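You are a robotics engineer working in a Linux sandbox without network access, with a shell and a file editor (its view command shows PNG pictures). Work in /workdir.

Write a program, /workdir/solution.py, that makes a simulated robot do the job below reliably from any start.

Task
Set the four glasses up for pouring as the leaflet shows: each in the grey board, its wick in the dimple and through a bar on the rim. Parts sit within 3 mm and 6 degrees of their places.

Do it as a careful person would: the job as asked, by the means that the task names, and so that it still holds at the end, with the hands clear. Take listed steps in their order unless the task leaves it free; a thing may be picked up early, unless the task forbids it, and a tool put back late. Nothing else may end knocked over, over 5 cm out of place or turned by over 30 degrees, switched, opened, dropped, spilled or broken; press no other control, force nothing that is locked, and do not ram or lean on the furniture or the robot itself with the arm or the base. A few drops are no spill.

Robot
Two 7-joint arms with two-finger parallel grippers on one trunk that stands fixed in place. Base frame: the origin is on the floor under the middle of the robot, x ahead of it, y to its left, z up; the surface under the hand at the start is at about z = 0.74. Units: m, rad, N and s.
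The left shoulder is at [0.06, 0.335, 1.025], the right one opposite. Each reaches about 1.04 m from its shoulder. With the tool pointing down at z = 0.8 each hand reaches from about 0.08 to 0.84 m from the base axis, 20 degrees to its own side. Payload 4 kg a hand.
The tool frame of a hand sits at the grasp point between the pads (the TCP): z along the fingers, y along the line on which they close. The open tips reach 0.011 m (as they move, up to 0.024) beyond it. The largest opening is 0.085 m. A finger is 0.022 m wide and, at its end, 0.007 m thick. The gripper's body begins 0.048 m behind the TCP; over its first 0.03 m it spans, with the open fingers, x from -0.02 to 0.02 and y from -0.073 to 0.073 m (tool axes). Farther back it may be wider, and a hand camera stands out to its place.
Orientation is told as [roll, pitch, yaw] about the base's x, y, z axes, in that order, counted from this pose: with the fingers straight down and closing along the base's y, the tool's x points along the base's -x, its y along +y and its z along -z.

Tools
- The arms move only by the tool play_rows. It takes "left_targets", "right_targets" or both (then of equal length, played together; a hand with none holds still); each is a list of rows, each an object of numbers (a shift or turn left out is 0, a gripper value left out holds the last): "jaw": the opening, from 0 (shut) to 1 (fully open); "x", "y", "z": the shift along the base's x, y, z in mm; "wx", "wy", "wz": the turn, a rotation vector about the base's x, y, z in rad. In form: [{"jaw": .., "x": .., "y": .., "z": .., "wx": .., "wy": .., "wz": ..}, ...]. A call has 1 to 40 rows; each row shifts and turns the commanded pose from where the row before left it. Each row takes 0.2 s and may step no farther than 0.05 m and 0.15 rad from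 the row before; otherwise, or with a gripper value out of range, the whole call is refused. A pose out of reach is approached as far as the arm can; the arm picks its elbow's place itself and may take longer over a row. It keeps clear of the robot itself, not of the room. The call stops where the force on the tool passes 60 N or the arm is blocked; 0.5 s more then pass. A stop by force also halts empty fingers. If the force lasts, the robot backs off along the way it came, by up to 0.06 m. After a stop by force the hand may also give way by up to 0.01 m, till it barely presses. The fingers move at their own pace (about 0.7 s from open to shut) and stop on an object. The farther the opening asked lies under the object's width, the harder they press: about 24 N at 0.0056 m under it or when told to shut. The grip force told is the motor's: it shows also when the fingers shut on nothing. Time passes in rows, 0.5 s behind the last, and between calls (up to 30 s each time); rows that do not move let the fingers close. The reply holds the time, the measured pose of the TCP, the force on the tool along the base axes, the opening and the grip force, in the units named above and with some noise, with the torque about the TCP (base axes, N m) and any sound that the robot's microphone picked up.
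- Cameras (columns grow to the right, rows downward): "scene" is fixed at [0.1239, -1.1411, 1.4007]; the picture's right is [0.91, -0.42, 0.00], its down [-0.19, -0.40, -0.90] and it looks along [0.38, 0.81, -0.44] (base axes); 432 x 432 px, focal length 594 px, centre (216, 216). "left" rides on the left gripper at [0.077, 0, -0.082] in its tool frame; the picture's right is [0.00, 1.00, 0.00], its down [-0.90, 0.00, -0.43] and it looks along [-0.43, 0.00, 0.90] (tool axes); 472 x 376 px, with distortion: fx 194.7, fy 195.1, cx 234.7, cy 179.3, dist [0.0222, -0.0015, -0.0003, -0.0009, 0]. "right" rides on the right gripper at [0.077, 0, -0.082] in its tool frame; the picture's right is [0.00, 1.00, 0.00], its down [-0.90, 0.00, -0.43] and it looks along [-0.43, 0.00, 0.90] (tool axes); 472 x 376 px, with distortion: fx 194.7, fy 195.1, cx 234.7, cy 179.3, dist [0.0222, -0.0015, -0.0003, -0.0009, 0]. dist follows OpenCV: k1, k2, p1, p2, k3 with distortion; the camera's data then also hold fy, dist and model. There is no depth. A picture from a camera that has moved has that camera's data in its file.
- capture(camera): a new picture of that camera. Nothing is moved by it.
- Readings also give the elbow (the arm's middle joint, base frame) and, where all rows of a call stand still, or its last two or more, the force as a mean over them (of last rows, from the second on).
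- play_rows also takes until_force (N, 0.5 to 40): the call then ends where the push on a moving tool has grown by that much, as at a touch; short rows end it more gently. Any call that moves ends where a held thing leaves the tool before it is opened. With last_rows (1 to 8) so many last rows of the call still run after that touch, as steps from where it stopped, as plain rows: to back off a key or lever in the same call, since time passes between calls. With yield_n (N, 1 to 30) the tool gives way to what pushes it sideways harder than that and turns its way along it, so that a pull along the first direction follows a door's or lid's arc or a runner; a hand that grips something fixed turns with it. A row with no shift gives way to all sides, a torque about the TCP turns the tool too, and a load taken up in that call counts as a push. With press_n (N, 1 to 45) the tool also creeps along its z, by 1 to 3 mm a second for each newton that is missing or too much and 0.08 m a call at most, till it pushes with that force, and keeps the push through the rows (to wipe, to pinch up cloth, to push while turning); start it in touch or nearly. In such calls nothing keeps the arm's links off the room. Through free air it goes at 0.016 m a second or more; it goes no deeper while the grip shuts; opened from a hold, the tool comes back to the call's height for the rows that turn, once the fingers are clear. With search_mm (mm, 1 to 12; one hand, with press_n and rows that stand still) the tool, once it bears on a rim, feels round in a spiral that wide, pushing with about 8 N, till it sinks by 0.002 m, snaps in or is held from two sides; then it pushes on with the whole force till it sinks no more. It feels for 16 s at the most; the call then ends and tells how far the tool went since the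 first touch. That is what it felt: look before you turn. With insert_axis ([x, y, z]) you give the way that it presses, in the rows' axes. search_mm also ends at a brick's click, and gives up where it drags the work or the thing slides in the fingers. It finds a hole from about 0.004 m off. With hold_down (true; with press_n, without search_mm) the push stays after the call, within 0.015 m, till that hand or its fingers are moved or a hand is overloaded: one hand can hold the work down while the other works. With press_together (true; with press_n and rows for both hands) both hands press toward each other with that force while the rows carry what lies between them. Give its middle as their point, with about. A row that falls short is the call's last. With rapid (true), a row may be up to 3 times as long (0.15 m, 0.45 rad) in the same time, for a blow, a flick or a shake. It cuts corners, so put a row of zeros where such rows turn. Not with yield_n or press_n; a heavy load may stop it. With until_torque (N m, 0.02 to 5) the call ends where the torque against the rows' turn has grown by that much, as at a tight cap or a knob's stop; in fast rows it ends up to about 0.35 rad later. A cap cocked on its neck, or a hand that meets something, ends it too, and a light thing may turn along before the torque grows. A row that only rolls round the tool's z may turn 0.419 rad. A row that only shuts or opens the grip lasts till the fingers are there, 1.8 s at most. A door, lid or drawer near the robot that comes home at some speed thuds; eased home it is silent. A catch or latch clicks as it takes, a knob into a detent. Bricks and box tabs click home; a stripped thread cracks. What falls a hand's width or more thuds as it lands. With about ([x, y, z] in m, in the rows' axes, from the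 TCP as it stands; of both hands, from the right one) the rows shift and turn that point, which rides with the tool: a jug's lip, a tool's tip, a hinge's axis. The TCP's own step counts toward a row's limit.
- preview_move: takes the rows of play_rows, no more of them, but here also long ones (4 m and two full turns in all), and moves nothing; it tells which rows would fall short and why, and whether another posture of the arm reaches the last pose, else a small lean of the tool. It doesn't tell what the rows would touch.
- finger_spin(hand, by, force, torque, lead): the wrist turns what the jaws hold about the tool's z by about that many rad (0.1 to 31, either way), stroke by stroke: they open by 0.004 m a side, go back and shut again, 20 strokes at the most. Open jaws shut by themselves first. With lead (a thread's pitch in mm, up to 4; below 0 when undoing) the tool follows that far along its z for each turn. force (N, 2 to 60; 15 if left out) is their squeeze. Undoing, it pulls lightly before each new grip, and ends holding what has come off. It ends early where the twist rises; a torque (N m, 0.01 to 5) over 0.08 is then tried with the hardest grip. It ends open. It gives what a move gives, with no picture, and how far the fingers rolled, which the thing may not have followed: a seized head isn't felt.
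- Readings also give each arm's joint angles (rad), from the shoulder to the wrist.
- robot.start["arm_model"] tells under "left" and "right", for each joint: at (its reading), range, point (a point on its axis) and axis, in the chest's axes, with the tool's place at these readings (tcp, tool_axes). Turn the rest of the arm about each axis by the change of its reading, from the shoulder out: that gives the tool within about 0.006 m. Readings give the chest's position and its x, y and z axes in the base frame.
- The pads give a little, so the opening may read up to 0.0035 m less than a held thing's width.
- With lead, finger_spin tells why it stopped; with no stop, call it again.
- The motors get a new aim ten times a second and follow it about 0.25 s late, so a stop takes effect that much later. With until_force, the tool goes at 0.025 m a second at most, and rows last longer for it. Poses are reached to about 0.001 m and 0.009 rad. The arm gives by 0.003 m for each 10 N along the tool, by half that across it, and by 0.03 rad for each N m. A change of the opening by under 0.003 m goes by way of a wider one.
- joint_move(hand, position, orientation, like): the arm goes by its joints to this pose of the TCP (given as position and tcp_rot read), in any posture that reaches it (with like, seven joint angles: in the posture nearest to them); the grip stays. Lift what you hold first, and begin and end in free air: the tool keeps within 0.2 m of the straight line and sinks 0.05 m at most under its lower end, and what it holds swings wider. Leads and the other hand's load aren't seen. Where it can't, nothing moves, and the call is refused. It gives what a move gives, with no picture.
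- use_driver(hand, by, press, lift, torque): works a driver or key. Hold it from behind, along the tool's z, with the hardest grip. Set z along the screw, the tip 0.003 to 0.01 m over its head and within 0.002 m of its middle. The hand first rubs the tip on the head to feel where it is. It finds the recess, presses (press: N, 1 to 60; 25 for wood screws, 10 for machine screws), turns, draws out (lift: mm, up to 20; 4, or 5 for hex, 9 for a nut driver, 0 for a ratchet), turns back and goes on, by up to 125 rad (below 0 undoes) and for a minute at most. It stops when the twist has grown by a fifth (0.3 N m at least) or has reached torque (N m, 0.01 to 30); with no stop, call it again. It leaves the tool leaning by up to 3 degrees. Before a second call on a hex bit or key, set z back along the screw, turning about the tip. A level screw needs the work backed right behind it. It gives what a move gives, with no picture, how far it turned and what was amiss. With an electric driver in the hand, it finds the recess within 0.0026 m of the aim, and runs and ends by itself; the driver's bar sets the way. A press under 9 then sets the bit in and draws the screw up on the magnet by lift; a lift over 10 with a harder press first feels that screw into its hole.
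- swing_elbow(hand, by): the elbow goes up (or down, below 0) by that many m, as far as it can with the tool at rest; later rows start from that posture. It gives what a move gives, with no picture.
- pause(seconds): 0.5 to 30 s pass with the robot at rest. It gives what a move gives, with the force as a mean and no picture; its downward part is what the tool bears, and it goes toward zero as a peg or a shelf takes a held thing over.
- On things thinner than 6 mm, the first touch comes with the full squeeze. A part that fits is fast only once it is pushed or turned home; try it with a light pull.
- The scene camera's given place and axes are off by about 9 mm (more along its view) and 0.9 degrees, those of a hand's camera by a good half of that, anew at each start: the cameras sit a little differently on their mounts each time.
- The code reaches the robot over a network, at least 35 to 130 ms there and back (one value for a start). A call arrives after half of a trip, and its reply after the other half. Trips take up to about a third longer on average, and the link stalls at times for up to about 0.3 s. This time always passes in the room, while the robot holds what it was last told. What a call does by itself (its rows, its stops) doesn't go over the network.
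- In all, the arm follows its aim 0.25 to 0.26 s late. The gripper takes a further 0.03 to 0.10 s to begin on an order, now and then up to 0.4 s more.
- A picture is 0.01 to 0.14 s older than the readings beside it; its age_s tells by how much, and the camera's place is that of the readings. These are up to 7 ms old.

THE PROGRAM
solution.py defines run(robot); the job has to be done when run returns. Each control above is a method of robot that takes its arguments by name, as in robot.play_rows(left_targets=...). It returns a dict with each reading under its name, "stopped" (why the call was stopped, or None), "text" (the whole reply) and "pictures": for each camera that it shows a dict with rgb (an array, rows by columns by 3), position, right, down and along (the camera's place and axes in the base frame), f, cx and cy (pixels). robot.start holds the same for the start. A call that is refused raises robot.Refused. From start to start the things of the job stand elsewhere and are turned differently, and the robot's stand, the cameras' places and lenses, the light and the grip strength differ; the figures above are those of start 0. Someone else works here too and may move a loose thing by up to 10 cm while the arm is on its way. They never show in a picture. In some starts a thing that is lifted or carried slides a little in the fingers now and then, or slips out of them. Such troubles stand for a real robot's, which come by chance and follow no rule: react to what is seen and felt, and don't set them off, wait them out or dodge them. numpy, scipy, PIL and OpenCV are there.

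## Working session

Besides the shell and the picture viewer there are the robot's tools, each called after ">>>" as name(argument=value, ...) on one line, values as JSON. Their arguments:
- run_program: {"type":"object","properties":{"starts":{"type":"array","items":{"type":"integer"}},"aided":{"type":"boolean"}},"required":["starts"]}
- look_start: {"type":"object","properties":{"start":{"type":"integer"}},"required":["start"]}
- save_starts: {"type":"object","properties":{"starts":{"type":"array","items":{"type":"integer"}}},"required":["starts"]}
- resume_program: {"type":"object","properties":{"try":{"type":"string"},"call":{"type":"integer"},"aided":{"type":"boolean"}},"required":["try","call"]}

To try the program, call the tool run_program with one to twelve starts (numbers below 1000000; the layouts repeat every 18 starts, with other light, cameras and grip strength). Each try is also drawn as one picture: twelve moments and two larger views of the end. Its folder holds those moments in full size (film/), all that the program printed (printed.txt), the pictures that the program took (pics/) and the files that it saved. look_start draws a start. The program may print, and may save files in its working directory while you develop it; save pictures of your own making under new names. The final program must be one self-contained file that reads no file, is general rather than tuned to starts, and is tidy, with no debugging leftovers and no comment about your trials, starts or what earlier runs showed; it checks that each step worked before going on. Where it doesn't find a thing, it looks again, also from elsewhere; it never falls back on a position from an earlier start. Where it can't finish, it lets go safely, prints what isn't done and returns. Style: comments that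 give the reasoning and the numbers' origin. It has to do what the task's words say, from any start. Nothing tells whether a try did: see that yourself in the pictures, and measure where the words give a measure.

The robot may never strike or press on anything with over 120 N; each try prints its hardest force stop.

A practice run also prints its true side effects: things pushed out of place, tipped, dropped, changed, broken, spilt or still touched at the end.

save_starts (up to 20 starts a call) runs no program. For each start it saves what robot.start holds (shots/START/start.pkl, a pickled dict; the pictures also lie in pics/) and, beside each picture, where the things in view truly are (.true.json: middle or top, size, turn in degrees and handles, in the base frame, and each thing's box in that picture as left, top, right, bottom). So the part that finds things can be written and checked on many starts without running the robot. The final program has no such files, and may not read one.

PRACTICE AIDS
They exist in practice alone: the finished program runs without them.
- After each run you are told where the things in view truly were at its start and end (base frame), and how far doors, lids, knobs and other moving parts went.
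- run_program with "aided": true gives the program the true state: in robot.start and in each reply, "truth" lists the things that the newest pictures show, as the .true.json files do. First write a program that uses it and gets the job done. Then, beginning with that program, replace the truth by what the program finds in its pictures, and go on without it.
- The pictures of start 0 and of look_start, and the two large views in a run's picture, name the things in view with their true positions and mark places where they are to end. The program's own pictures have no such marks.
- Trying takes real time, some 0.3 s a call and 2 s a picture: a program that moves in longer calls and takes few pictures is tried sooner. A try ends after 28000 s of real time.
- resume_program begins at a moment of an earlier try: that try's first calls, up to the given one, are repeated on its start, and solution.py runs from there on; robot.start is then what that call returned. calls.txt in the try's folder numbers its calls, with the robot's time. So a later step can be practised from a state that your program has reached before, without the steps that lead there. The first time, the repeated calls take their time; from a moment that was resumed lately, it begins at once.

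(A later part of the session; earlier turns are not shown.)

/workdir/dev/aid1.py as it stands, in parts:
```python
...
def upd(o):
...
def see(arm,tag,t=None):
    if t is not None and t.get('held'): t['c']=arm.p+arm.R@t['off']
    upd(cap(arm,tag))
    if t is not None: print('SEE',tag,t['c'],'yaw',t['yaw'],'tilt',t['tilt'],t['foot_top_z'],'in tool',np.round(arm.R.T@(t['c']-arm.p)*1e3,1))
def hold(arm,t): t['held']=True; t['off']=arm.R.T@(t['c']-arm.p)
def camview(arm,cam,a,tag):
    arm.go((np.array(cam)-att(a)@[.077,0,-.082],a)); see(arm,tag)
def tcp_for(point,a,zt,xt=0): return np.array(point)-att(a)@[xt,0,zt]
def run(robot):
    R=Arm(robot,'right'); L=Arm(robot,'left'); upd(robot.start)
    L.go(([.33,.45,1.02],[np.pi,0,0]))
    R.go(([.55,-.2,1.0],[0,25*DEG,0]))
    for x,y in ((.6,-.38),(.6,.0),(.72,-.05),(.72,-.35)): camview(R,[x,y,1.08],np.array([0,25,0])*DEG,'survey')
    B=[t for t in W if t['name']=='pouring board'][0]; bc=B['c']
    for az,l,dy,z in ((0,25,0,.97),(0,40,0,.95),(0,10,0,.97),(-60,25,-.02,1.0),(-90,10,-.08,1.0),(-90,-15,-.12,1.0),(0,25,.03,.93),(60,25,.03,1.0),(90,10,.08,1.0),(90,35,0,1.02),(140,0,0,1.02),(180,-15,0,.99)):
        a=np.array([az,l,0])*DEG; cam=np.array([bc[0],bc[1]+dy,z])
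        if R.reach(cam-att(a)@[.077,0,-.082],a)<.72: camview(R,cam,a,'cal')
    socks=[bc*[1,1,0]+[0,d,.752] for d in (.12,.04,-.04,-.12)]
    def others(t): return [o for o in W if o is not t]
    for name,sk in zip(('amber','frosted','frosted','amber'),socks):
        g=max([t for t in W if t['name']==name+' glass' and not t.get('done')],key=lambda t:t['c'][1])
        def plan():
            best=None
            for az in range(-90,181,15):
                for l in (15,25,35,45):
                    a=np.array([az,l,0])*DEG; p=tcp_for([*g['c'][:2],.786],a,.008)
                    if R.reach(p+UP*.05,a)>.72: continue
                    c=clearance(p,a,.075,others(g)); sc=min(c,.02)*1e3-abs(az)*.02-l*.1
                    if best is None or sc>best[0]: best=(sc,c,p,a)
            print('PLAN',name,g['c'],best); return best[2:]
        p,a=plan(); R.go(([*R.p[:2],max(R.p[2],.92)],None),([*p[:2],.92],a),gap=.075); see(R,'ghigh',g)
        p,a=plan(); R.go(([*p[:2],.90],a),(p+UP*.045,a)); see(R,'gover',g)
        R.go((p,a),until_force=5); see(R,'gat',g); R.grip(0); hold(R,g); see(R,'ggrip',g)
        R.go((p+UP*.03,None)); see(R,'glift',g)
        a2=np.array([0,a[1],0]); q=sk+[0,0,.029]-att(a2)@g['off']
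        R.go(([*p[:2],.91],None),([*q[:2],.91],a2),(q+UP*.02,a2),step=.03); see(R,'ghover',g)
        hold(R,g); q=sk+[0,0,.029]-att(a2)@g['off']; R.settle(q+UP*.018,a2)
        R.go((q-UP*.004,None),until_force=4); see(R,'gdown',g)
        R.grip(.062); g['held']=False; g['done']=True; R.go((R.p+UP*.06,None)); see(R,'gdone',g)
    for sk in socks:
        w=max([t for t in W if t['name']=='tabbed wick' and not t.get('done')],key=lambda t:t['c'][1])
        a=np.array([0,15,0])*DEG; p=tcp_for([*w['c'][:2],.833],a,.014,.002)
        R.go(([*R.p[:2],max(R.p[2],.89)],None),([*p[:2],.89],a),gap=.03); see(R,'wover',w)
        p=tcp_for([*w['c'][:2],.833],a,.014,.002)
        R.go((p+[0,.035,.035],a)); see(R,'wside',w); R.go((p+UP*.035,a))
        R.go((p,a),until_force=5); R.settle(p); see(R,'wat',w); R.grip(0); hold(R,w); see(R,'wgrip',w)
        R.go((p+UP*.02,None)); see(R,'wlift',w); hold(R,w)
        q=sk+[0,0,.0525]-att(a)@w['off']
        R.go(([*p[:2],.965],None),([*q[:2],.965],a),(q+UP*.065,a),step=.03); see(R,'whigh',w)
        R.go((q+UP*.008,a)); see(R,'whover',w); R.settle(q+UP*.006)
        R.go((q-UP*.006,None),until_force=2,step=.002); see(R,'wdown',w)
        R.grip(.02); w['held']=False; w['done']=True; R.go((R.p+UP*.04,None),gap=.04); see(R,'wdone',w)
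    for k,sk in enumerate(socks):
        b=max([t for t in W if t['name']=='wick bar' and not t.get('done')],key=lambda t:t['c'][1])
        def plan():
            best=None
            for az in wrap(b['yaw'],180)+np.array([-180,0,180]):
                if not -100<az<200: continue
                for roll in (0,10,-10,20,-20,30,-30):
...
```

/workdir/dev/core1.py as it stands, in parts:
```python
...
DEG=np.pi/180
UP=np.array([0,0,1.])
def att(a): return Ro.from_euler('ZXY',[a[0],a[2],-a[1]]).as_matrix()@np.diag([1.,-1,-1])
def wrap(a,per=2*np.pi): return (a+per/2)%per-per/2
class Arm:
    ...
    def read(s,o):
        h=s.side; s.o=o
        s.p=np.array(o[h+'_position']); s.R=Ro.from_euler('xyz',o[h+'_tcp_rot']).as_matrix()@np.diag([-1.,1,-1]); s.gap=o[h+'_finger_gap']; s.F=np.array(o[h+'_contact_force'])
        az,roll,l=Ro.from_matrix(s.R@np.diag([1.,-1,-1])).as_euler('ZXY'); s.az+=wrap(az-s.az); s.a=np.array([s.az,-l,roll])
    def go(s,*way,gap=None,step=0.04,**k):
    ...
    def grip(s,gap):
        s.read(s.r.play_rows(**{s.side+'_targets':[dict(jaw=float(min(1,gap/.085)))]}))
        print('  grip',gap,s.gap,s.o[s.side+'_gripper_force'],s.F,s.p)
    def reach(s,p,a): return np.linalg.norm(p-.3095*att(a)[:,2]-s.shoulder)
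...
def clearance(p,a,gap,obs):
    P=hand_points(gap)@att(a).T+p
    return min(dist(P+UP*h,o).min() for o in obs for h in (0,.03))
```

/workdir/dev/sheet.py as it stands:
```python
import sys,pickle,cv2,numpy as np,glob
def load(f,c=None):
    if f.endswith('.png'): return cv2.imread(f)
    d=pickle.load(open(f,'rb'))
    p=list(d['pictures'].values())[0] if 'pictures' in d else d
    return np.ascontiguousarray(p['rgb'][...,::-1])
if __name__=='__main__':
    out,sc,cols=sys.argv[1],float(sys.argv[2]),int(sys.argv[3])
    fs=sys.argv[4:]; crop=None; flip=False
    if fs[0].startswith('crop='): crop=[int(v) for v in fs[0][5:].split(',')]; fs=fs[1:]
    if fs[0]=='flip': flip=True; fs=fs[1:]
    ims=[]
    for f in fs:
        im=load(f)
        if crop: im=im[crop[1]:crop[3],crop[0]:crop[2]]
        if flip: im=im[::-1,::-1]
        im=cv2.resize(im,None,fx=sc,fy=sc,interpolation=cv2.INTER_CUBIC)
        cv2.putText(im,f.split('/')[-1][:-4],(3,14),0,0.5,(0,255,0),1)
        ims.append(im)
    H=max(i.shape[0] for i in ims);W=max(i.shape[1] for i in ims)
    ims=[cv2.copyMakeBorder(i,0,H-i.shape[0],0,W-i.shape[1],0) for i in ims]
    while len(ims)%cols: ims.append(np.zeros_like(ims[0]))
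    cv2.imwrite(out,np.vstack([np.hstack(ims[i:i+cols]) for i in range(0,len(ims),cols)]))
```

View /workdir/v/a.png

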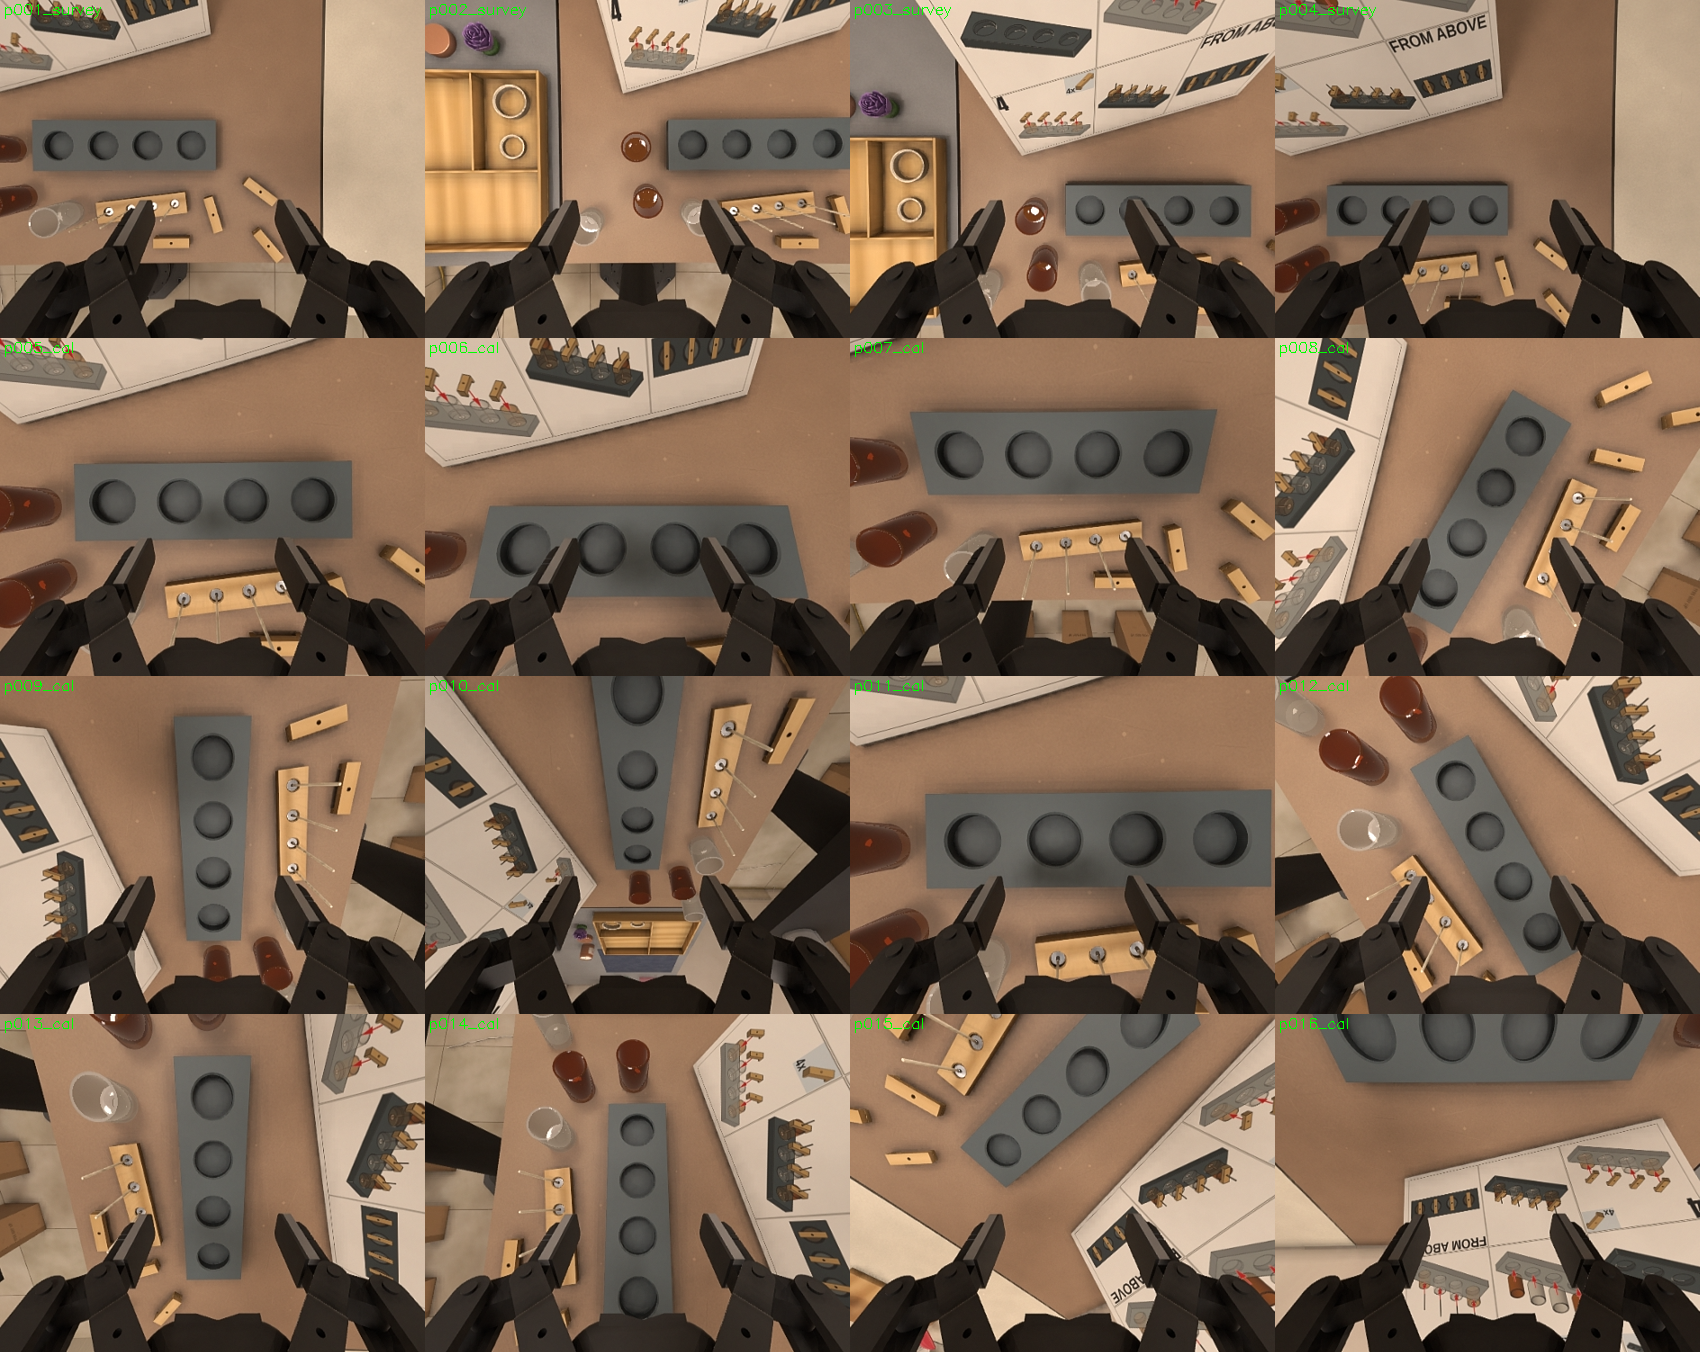

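View /workdir/v/b.png

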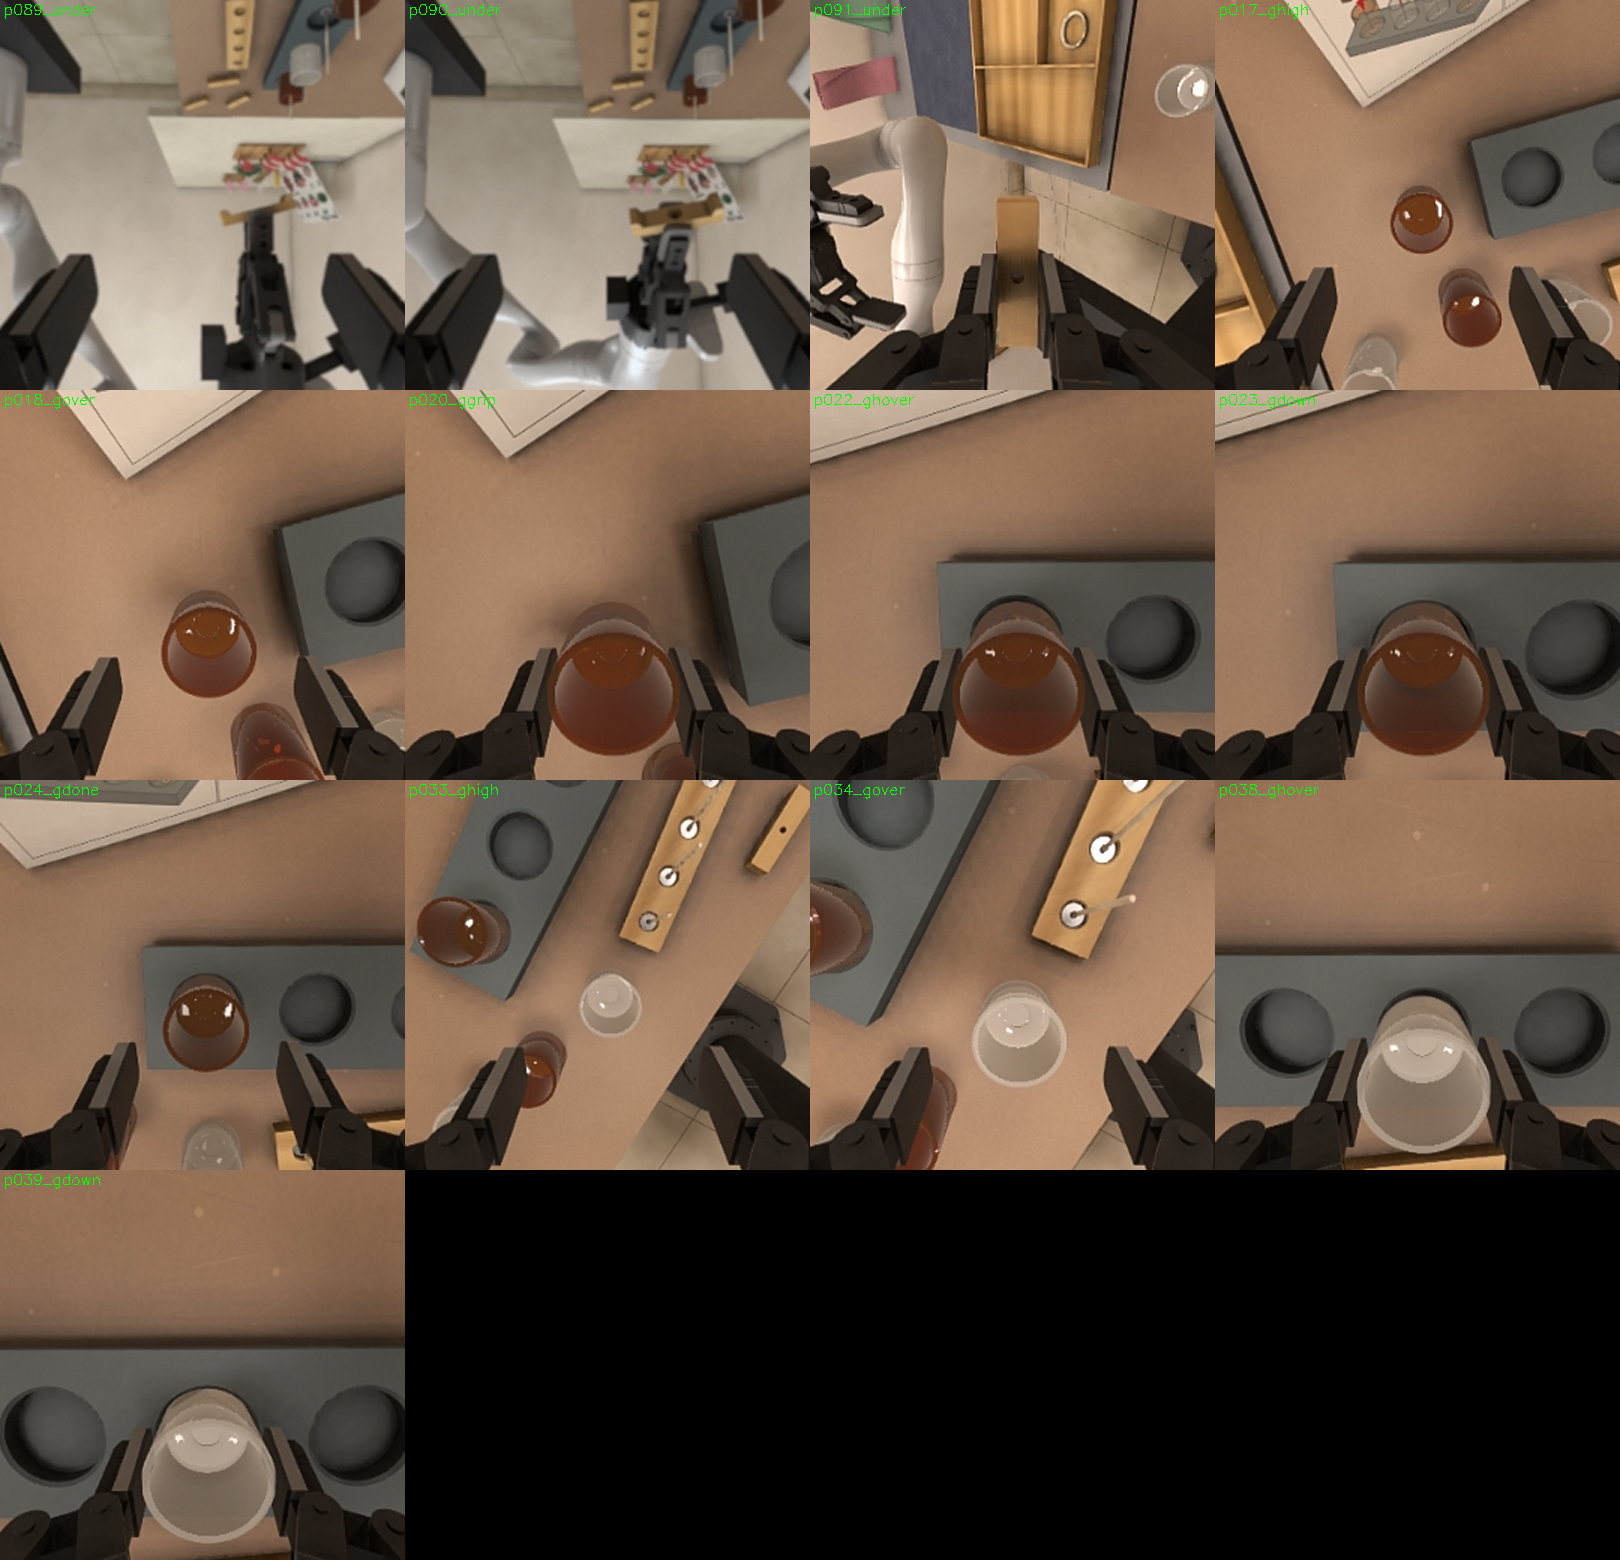

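```bash
cd /workdir; R=runs/006_start1; python3 dev/sheet.py v/a.png 2.2 4 crop=140,90,330,260 $R/p0{49,50,51,53,54,55,56,57,72,73,74,75}*.pkl;  python3 dev/sheet.py v/b.png 2.2 4 crop=140,100,330,290 $R/p0{85,86,88,92,93,94,96,97}*.pkl $R/p11{2,4,7}*.pkl $R/p128*
```

```text
(no output)
```

View /workdir/v/a.png

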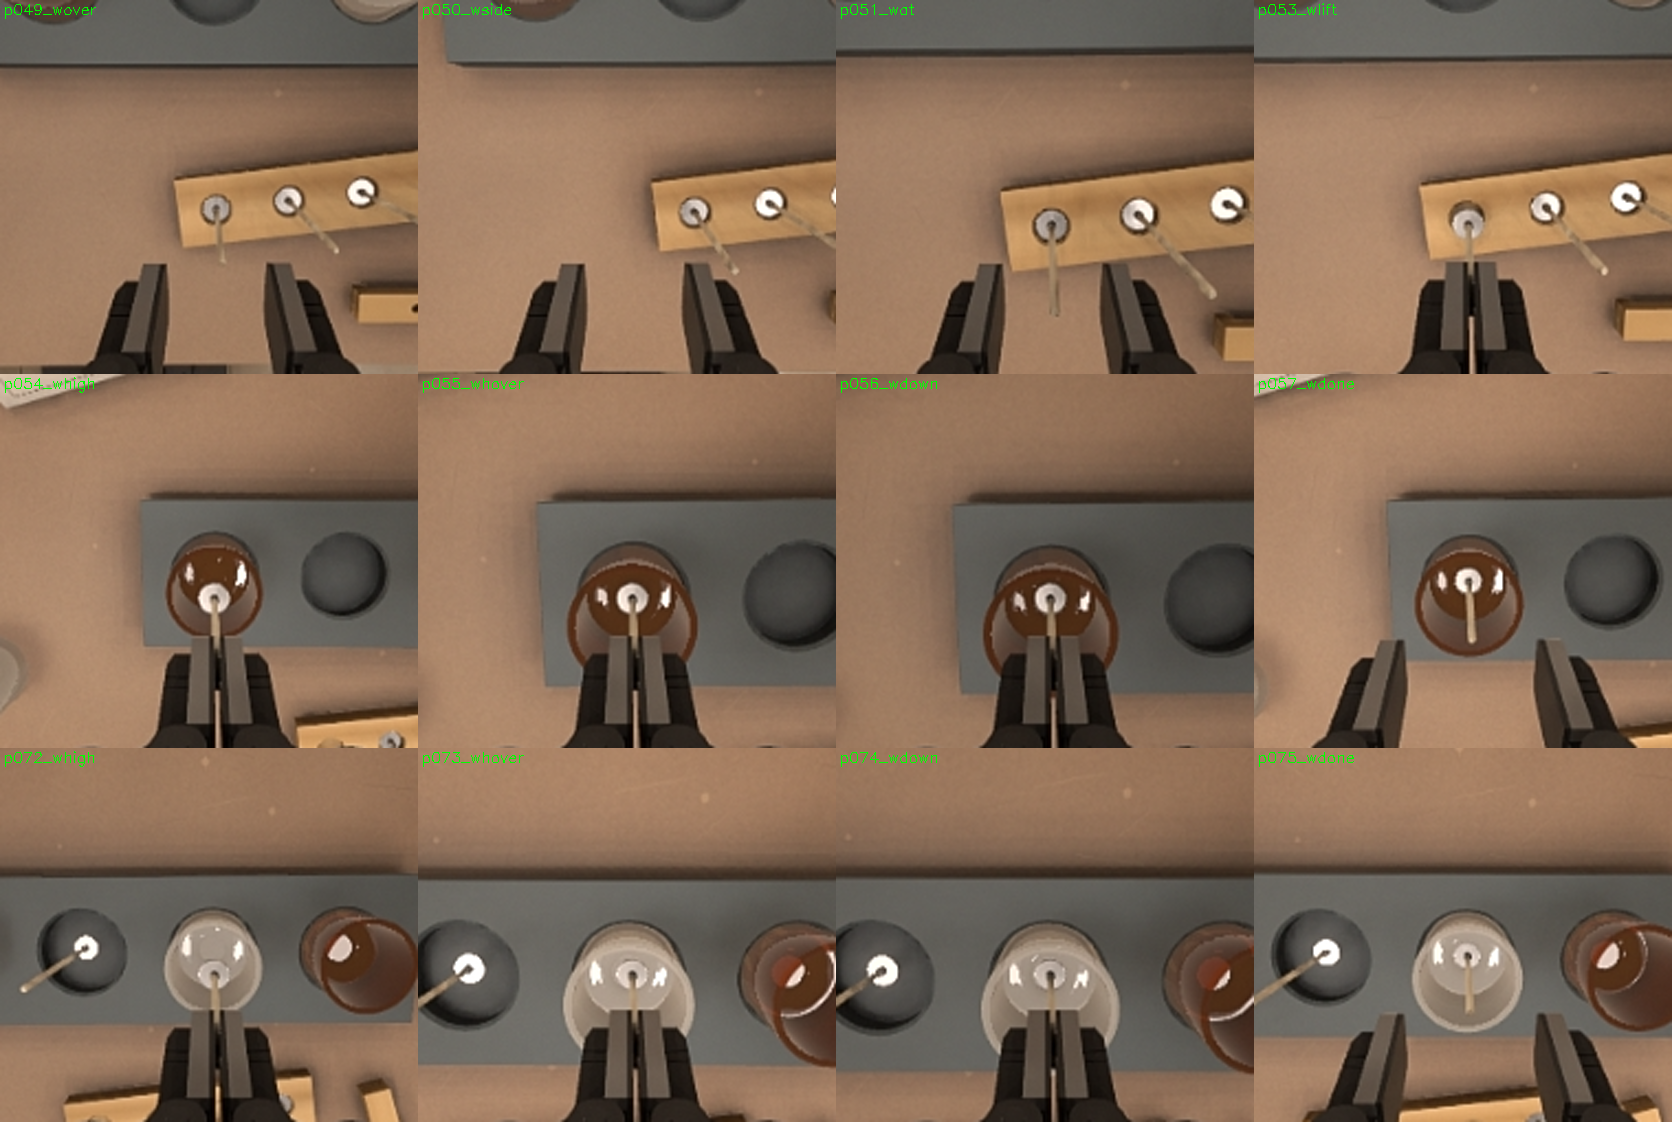

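View /workdir/v/b.png

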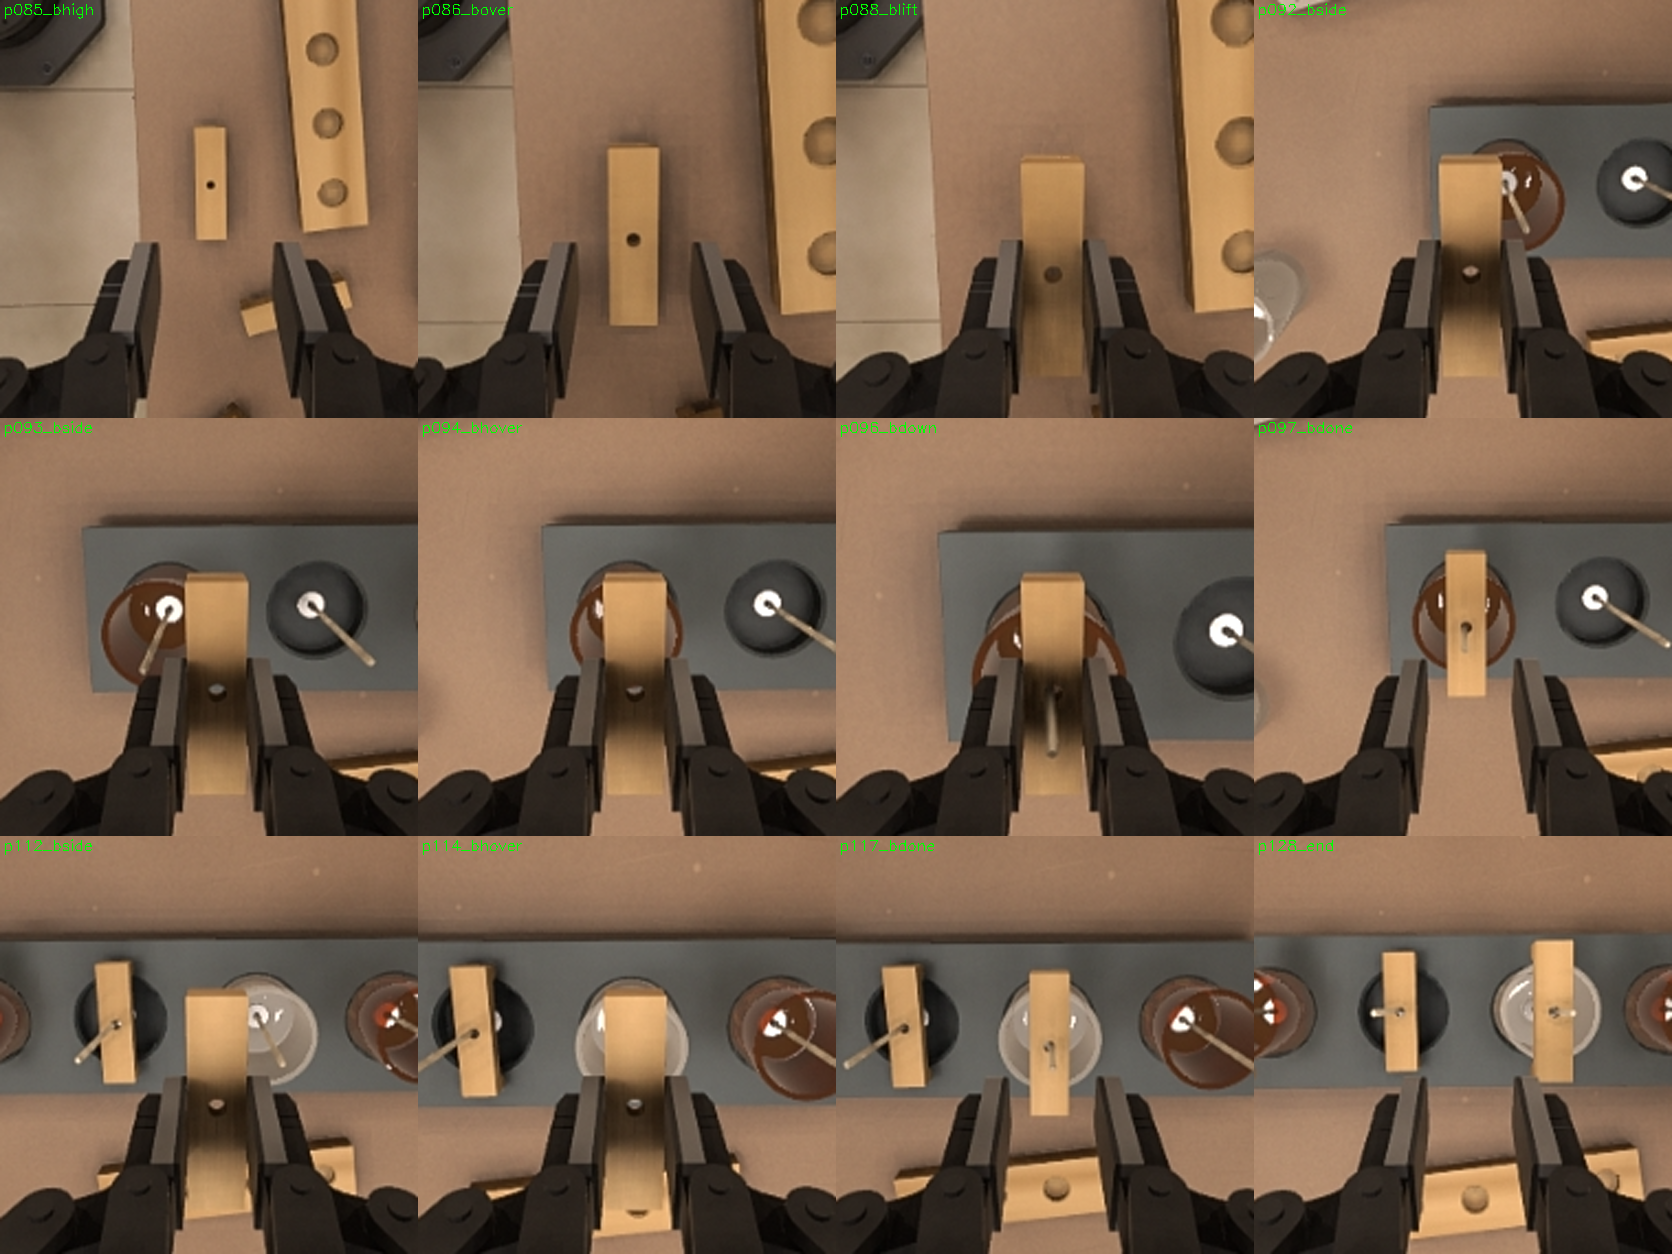

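```bash
cd /workdir; python3 - <<'E'
s=open('dev/aid1.py').read()
head=s[:s.index('def run(robot)')]
open('dev/aid2.py','w').write(head+'''
def others(t): return [o for o in W if o is not t]
def pick(R,t,plan,tag,gap,width,zt):
    for k in range(5):
        if t['tilt']>20: print('TIPPED',t); return None
        p,a=plan(); R.go(([*R.p[:2],max(R.p[2],.9)],None),([*p[:2],.9],a),gap=gap); c=t['c'].copy(); see(R,tag+'high',t)
        if np.linalg.norm(t['c']-c)>.003: continue
        if tag!='w':
            R.go((p+UP*.04,a)); see(R,tag+'over',t)
            if np.linalg.norm(t['c']-c)>.003: continue
        R.go((p,a),until_force=5); see(R,tag+'at',t)
        if np.linalg.norm(t['c']-c)>.003: continue
        R.grip(0); hold(R,t); R.go((p+UP*.025,None)); see(R,tag+'lift',t)
        if abs(R.gap-width)>.002: print('LOST at lift'); t['held']=False; R.grip(gap); continue
        return a
def lost(R,t,width,where):
    if abs(R.gap-width)<.002: return False
    print('LOST',where,R.p); t['held']=False
    R.go((R.p*[1,1,0]+[0,0,.97],[0,25*DEG,0]),gap=.085); see(R,'lost',t); camview(R,[t['c'][0],t['c'][1],1.0],np.array([0,25,0])*DEG,'lost'); print(t); return True
def run(robot):
    R=Arm(robot,'right'); L=Arm(robot,'left'); upd(robot.start)
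    L.go(([.33,.45,1.02],[np.pi,0,0]))
    R.go(([.5,-.2,1.02],[0,25*DEG,0]))
    for x,y in ((.52,-.42),(.52,-.17),(.52,.08),(.72,.03),(.72,-.38)): camview(R,[x,y,1.08],np.array([0,25,0])*DEG,'survey')
    B=[t for t in W if t['name']=='pouring board'][0]; bc=B['c']
    for az,l,dx,dy,z in ((0,25,0,0,.96),(-90,15,0,-.08,1.0),(-45,-10,0,-.14,.98),(0,45,-.04,0,.95),(90,15,0,.04,1.0),(90,-15,0,.0,.97),(135,0,-.04,0,1.0),(0,10,.03,-.02,.95)):
        a=np.array([az,l,0])*DEG; cam=np.array([bc[0]+dx,bc[1]+dy,z])
        if R.reach(cam-att(a)@[.077,0,-.082],a)<.72: camview(R,cam,a,'cal')
    socks=[bc*[1,1,0]+[0,d,.752] for d in (.12,.04,-.04,-.12)]
    for name,sk in zip(('amber','frosted','frosted','amber'),socks):
      g=max([t for t in W if t['name']==name+' glass' and not t.get('done')],key=lambda t:t['c'][1])
      for attempt in range(3):
        def plan():
            best=None
            for az in range(-90,181,15):
                for l in (15,25,35,45,50):
                    a=np.array([az,l,0])*DEG; p=tcp_for([*g['c'][:2],.786],a,.008)
                    if R.reach(p+UP*.1,a)>.725: continue
                    c=clearance(p,a,.075,others(g)); sc=min(c,.02)*1e3-abs(az)*.02-l*.3
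                    if best is None or sc>best[0]: best=(sc,c,p,a)
            print('PLAN',name,g['c'],best); return best[2:]
        a=pick(R,g,plan,'g',.075,.05,.786)
        if a is None: break
        a2=max((np.array([az*DEG,a[1],0]) for az in range(-60,91,15)),key=lambda b:min(.015,clearance(sk+[0,0,.029]-att(b)@g['off'],b,.062,others(g)))-abs(b[0])*.001-(R.reach(sk+[0,0,.16],b)>.72)); q=sk+[0,0,.029]-att(a2)@g['off']
        R.go(([*R.p[:2],.905],None),([*q[:2],.905],a2),(q+UP*.02,a2),step=.03); see(R,'ghover',g)
        if lost(R,g,.05,'carry'): continue
        hold(R,g); q=sk+[0,0,.029]-att(a2)@g['off']; R.go((q+UP*.016,a2))
        R.go((q-UP*.004,None),until_force=4)
        R.grip(.062); g['held']=False; R.go((R.p+UP*.06,None)); see(R,'gdone',g); break
      g['done']=True
    for sk in socks:
      w=max([t for t in W if t['name']=='tabbed wick' and not t.get('done')],key=lambda t:t['c'][1])
      for attempt in range(3):
        a=np.array([0,15,0])*DEG
        if pick(R,w,lambda:(tcp_for([*w['c'][:2],w['foot_top_z'][1]-.012],a,.012,.002),a),'w',.03,.003,.833) is None: break
        q=sk+[0,0,.0525]-att(a)@w['off']
        R.go(([*R.p[:2],.965],None),([*q[:2],.965],a),(q+UP*.065,a),step=.03); see(R,'whigh2',w)
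        if lost(R,w,.003,'carry'): continue
        hold(R,w); q=sk+[0,0,.0525]-att(a)@w['off']
        R.go((q+UP*.008,a)); see(R,'whover',w)
        R.go((q-UP*.006,None),until_force=2,step=.002)
        R.grip(.02); w['held']=False; R.go((R.p+UP*.04,None),gap=.04); see(R,'wdone',w); break
      w['done']=True
    for k,sk in enumerate(socks):
      b=max([t for t in W if t['name']=='wick bar' and not t.get('done')],key=lambda t:t['c'][1])
      for attempt in range(3):
        def plan():
            best=None
            for az in wrap(b['yaw'],180)+np.array([-180,0,180]):
                if not -100<az<200: continue
                for roll in (0,10,-10,20,-20,30,-30):
                  for l in (15,25):
                    a=np.array([az,l,roll])*DEG; p=tcp_for([*b['c'][:2],.7495+abs(roll)*1e-4],a,.023)
                    if R.reach(p+UP*.1,a)>.725: continue
                    c=clearance(p,a,.035,others(b)); sc=min(c,.02)*1e3-abs(az)*.02-abs(roll)*.5-l*.3
                    if best is None or sc>best[0]: best=(sc,c,p,a)
            print('PLAN bar',b['c'],best); return best[2:]
        a=pick(R,b,plan,'b',.035,.018,.75)
        if a is None: break
        a2=np.array([0,a[1],0]); q=sk+[0,0,.1125]-att(a2)@b['off']
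        R.go(([*R.p[:2],max(R.p[2],.9)],None),(q+[0,.028,.015],a2),step=.03); see(R,'bside',b)
        if lost(R,b,.018,'carry'): continue
        hold(R,b); q=sk+[0,0,.1125]-att(a2)@b['off']
        R.go((q,a2))
        R.go((q-UP*.058,None),until_force=2.5,step=.004); see(R,'bdown',b)
        R.grip(.026); b['held']=False; R.go((R.p+UP*.07,None)); see(R,'bdone',b); break
      b['done']=True
    camview(R,[bc[0],bc[1],1.02],np.array([0,25,0])*DEG,'end')
''')
E
cat dev/core1.py dev/aid2.py > solution.py
```

```text
(no output)
```

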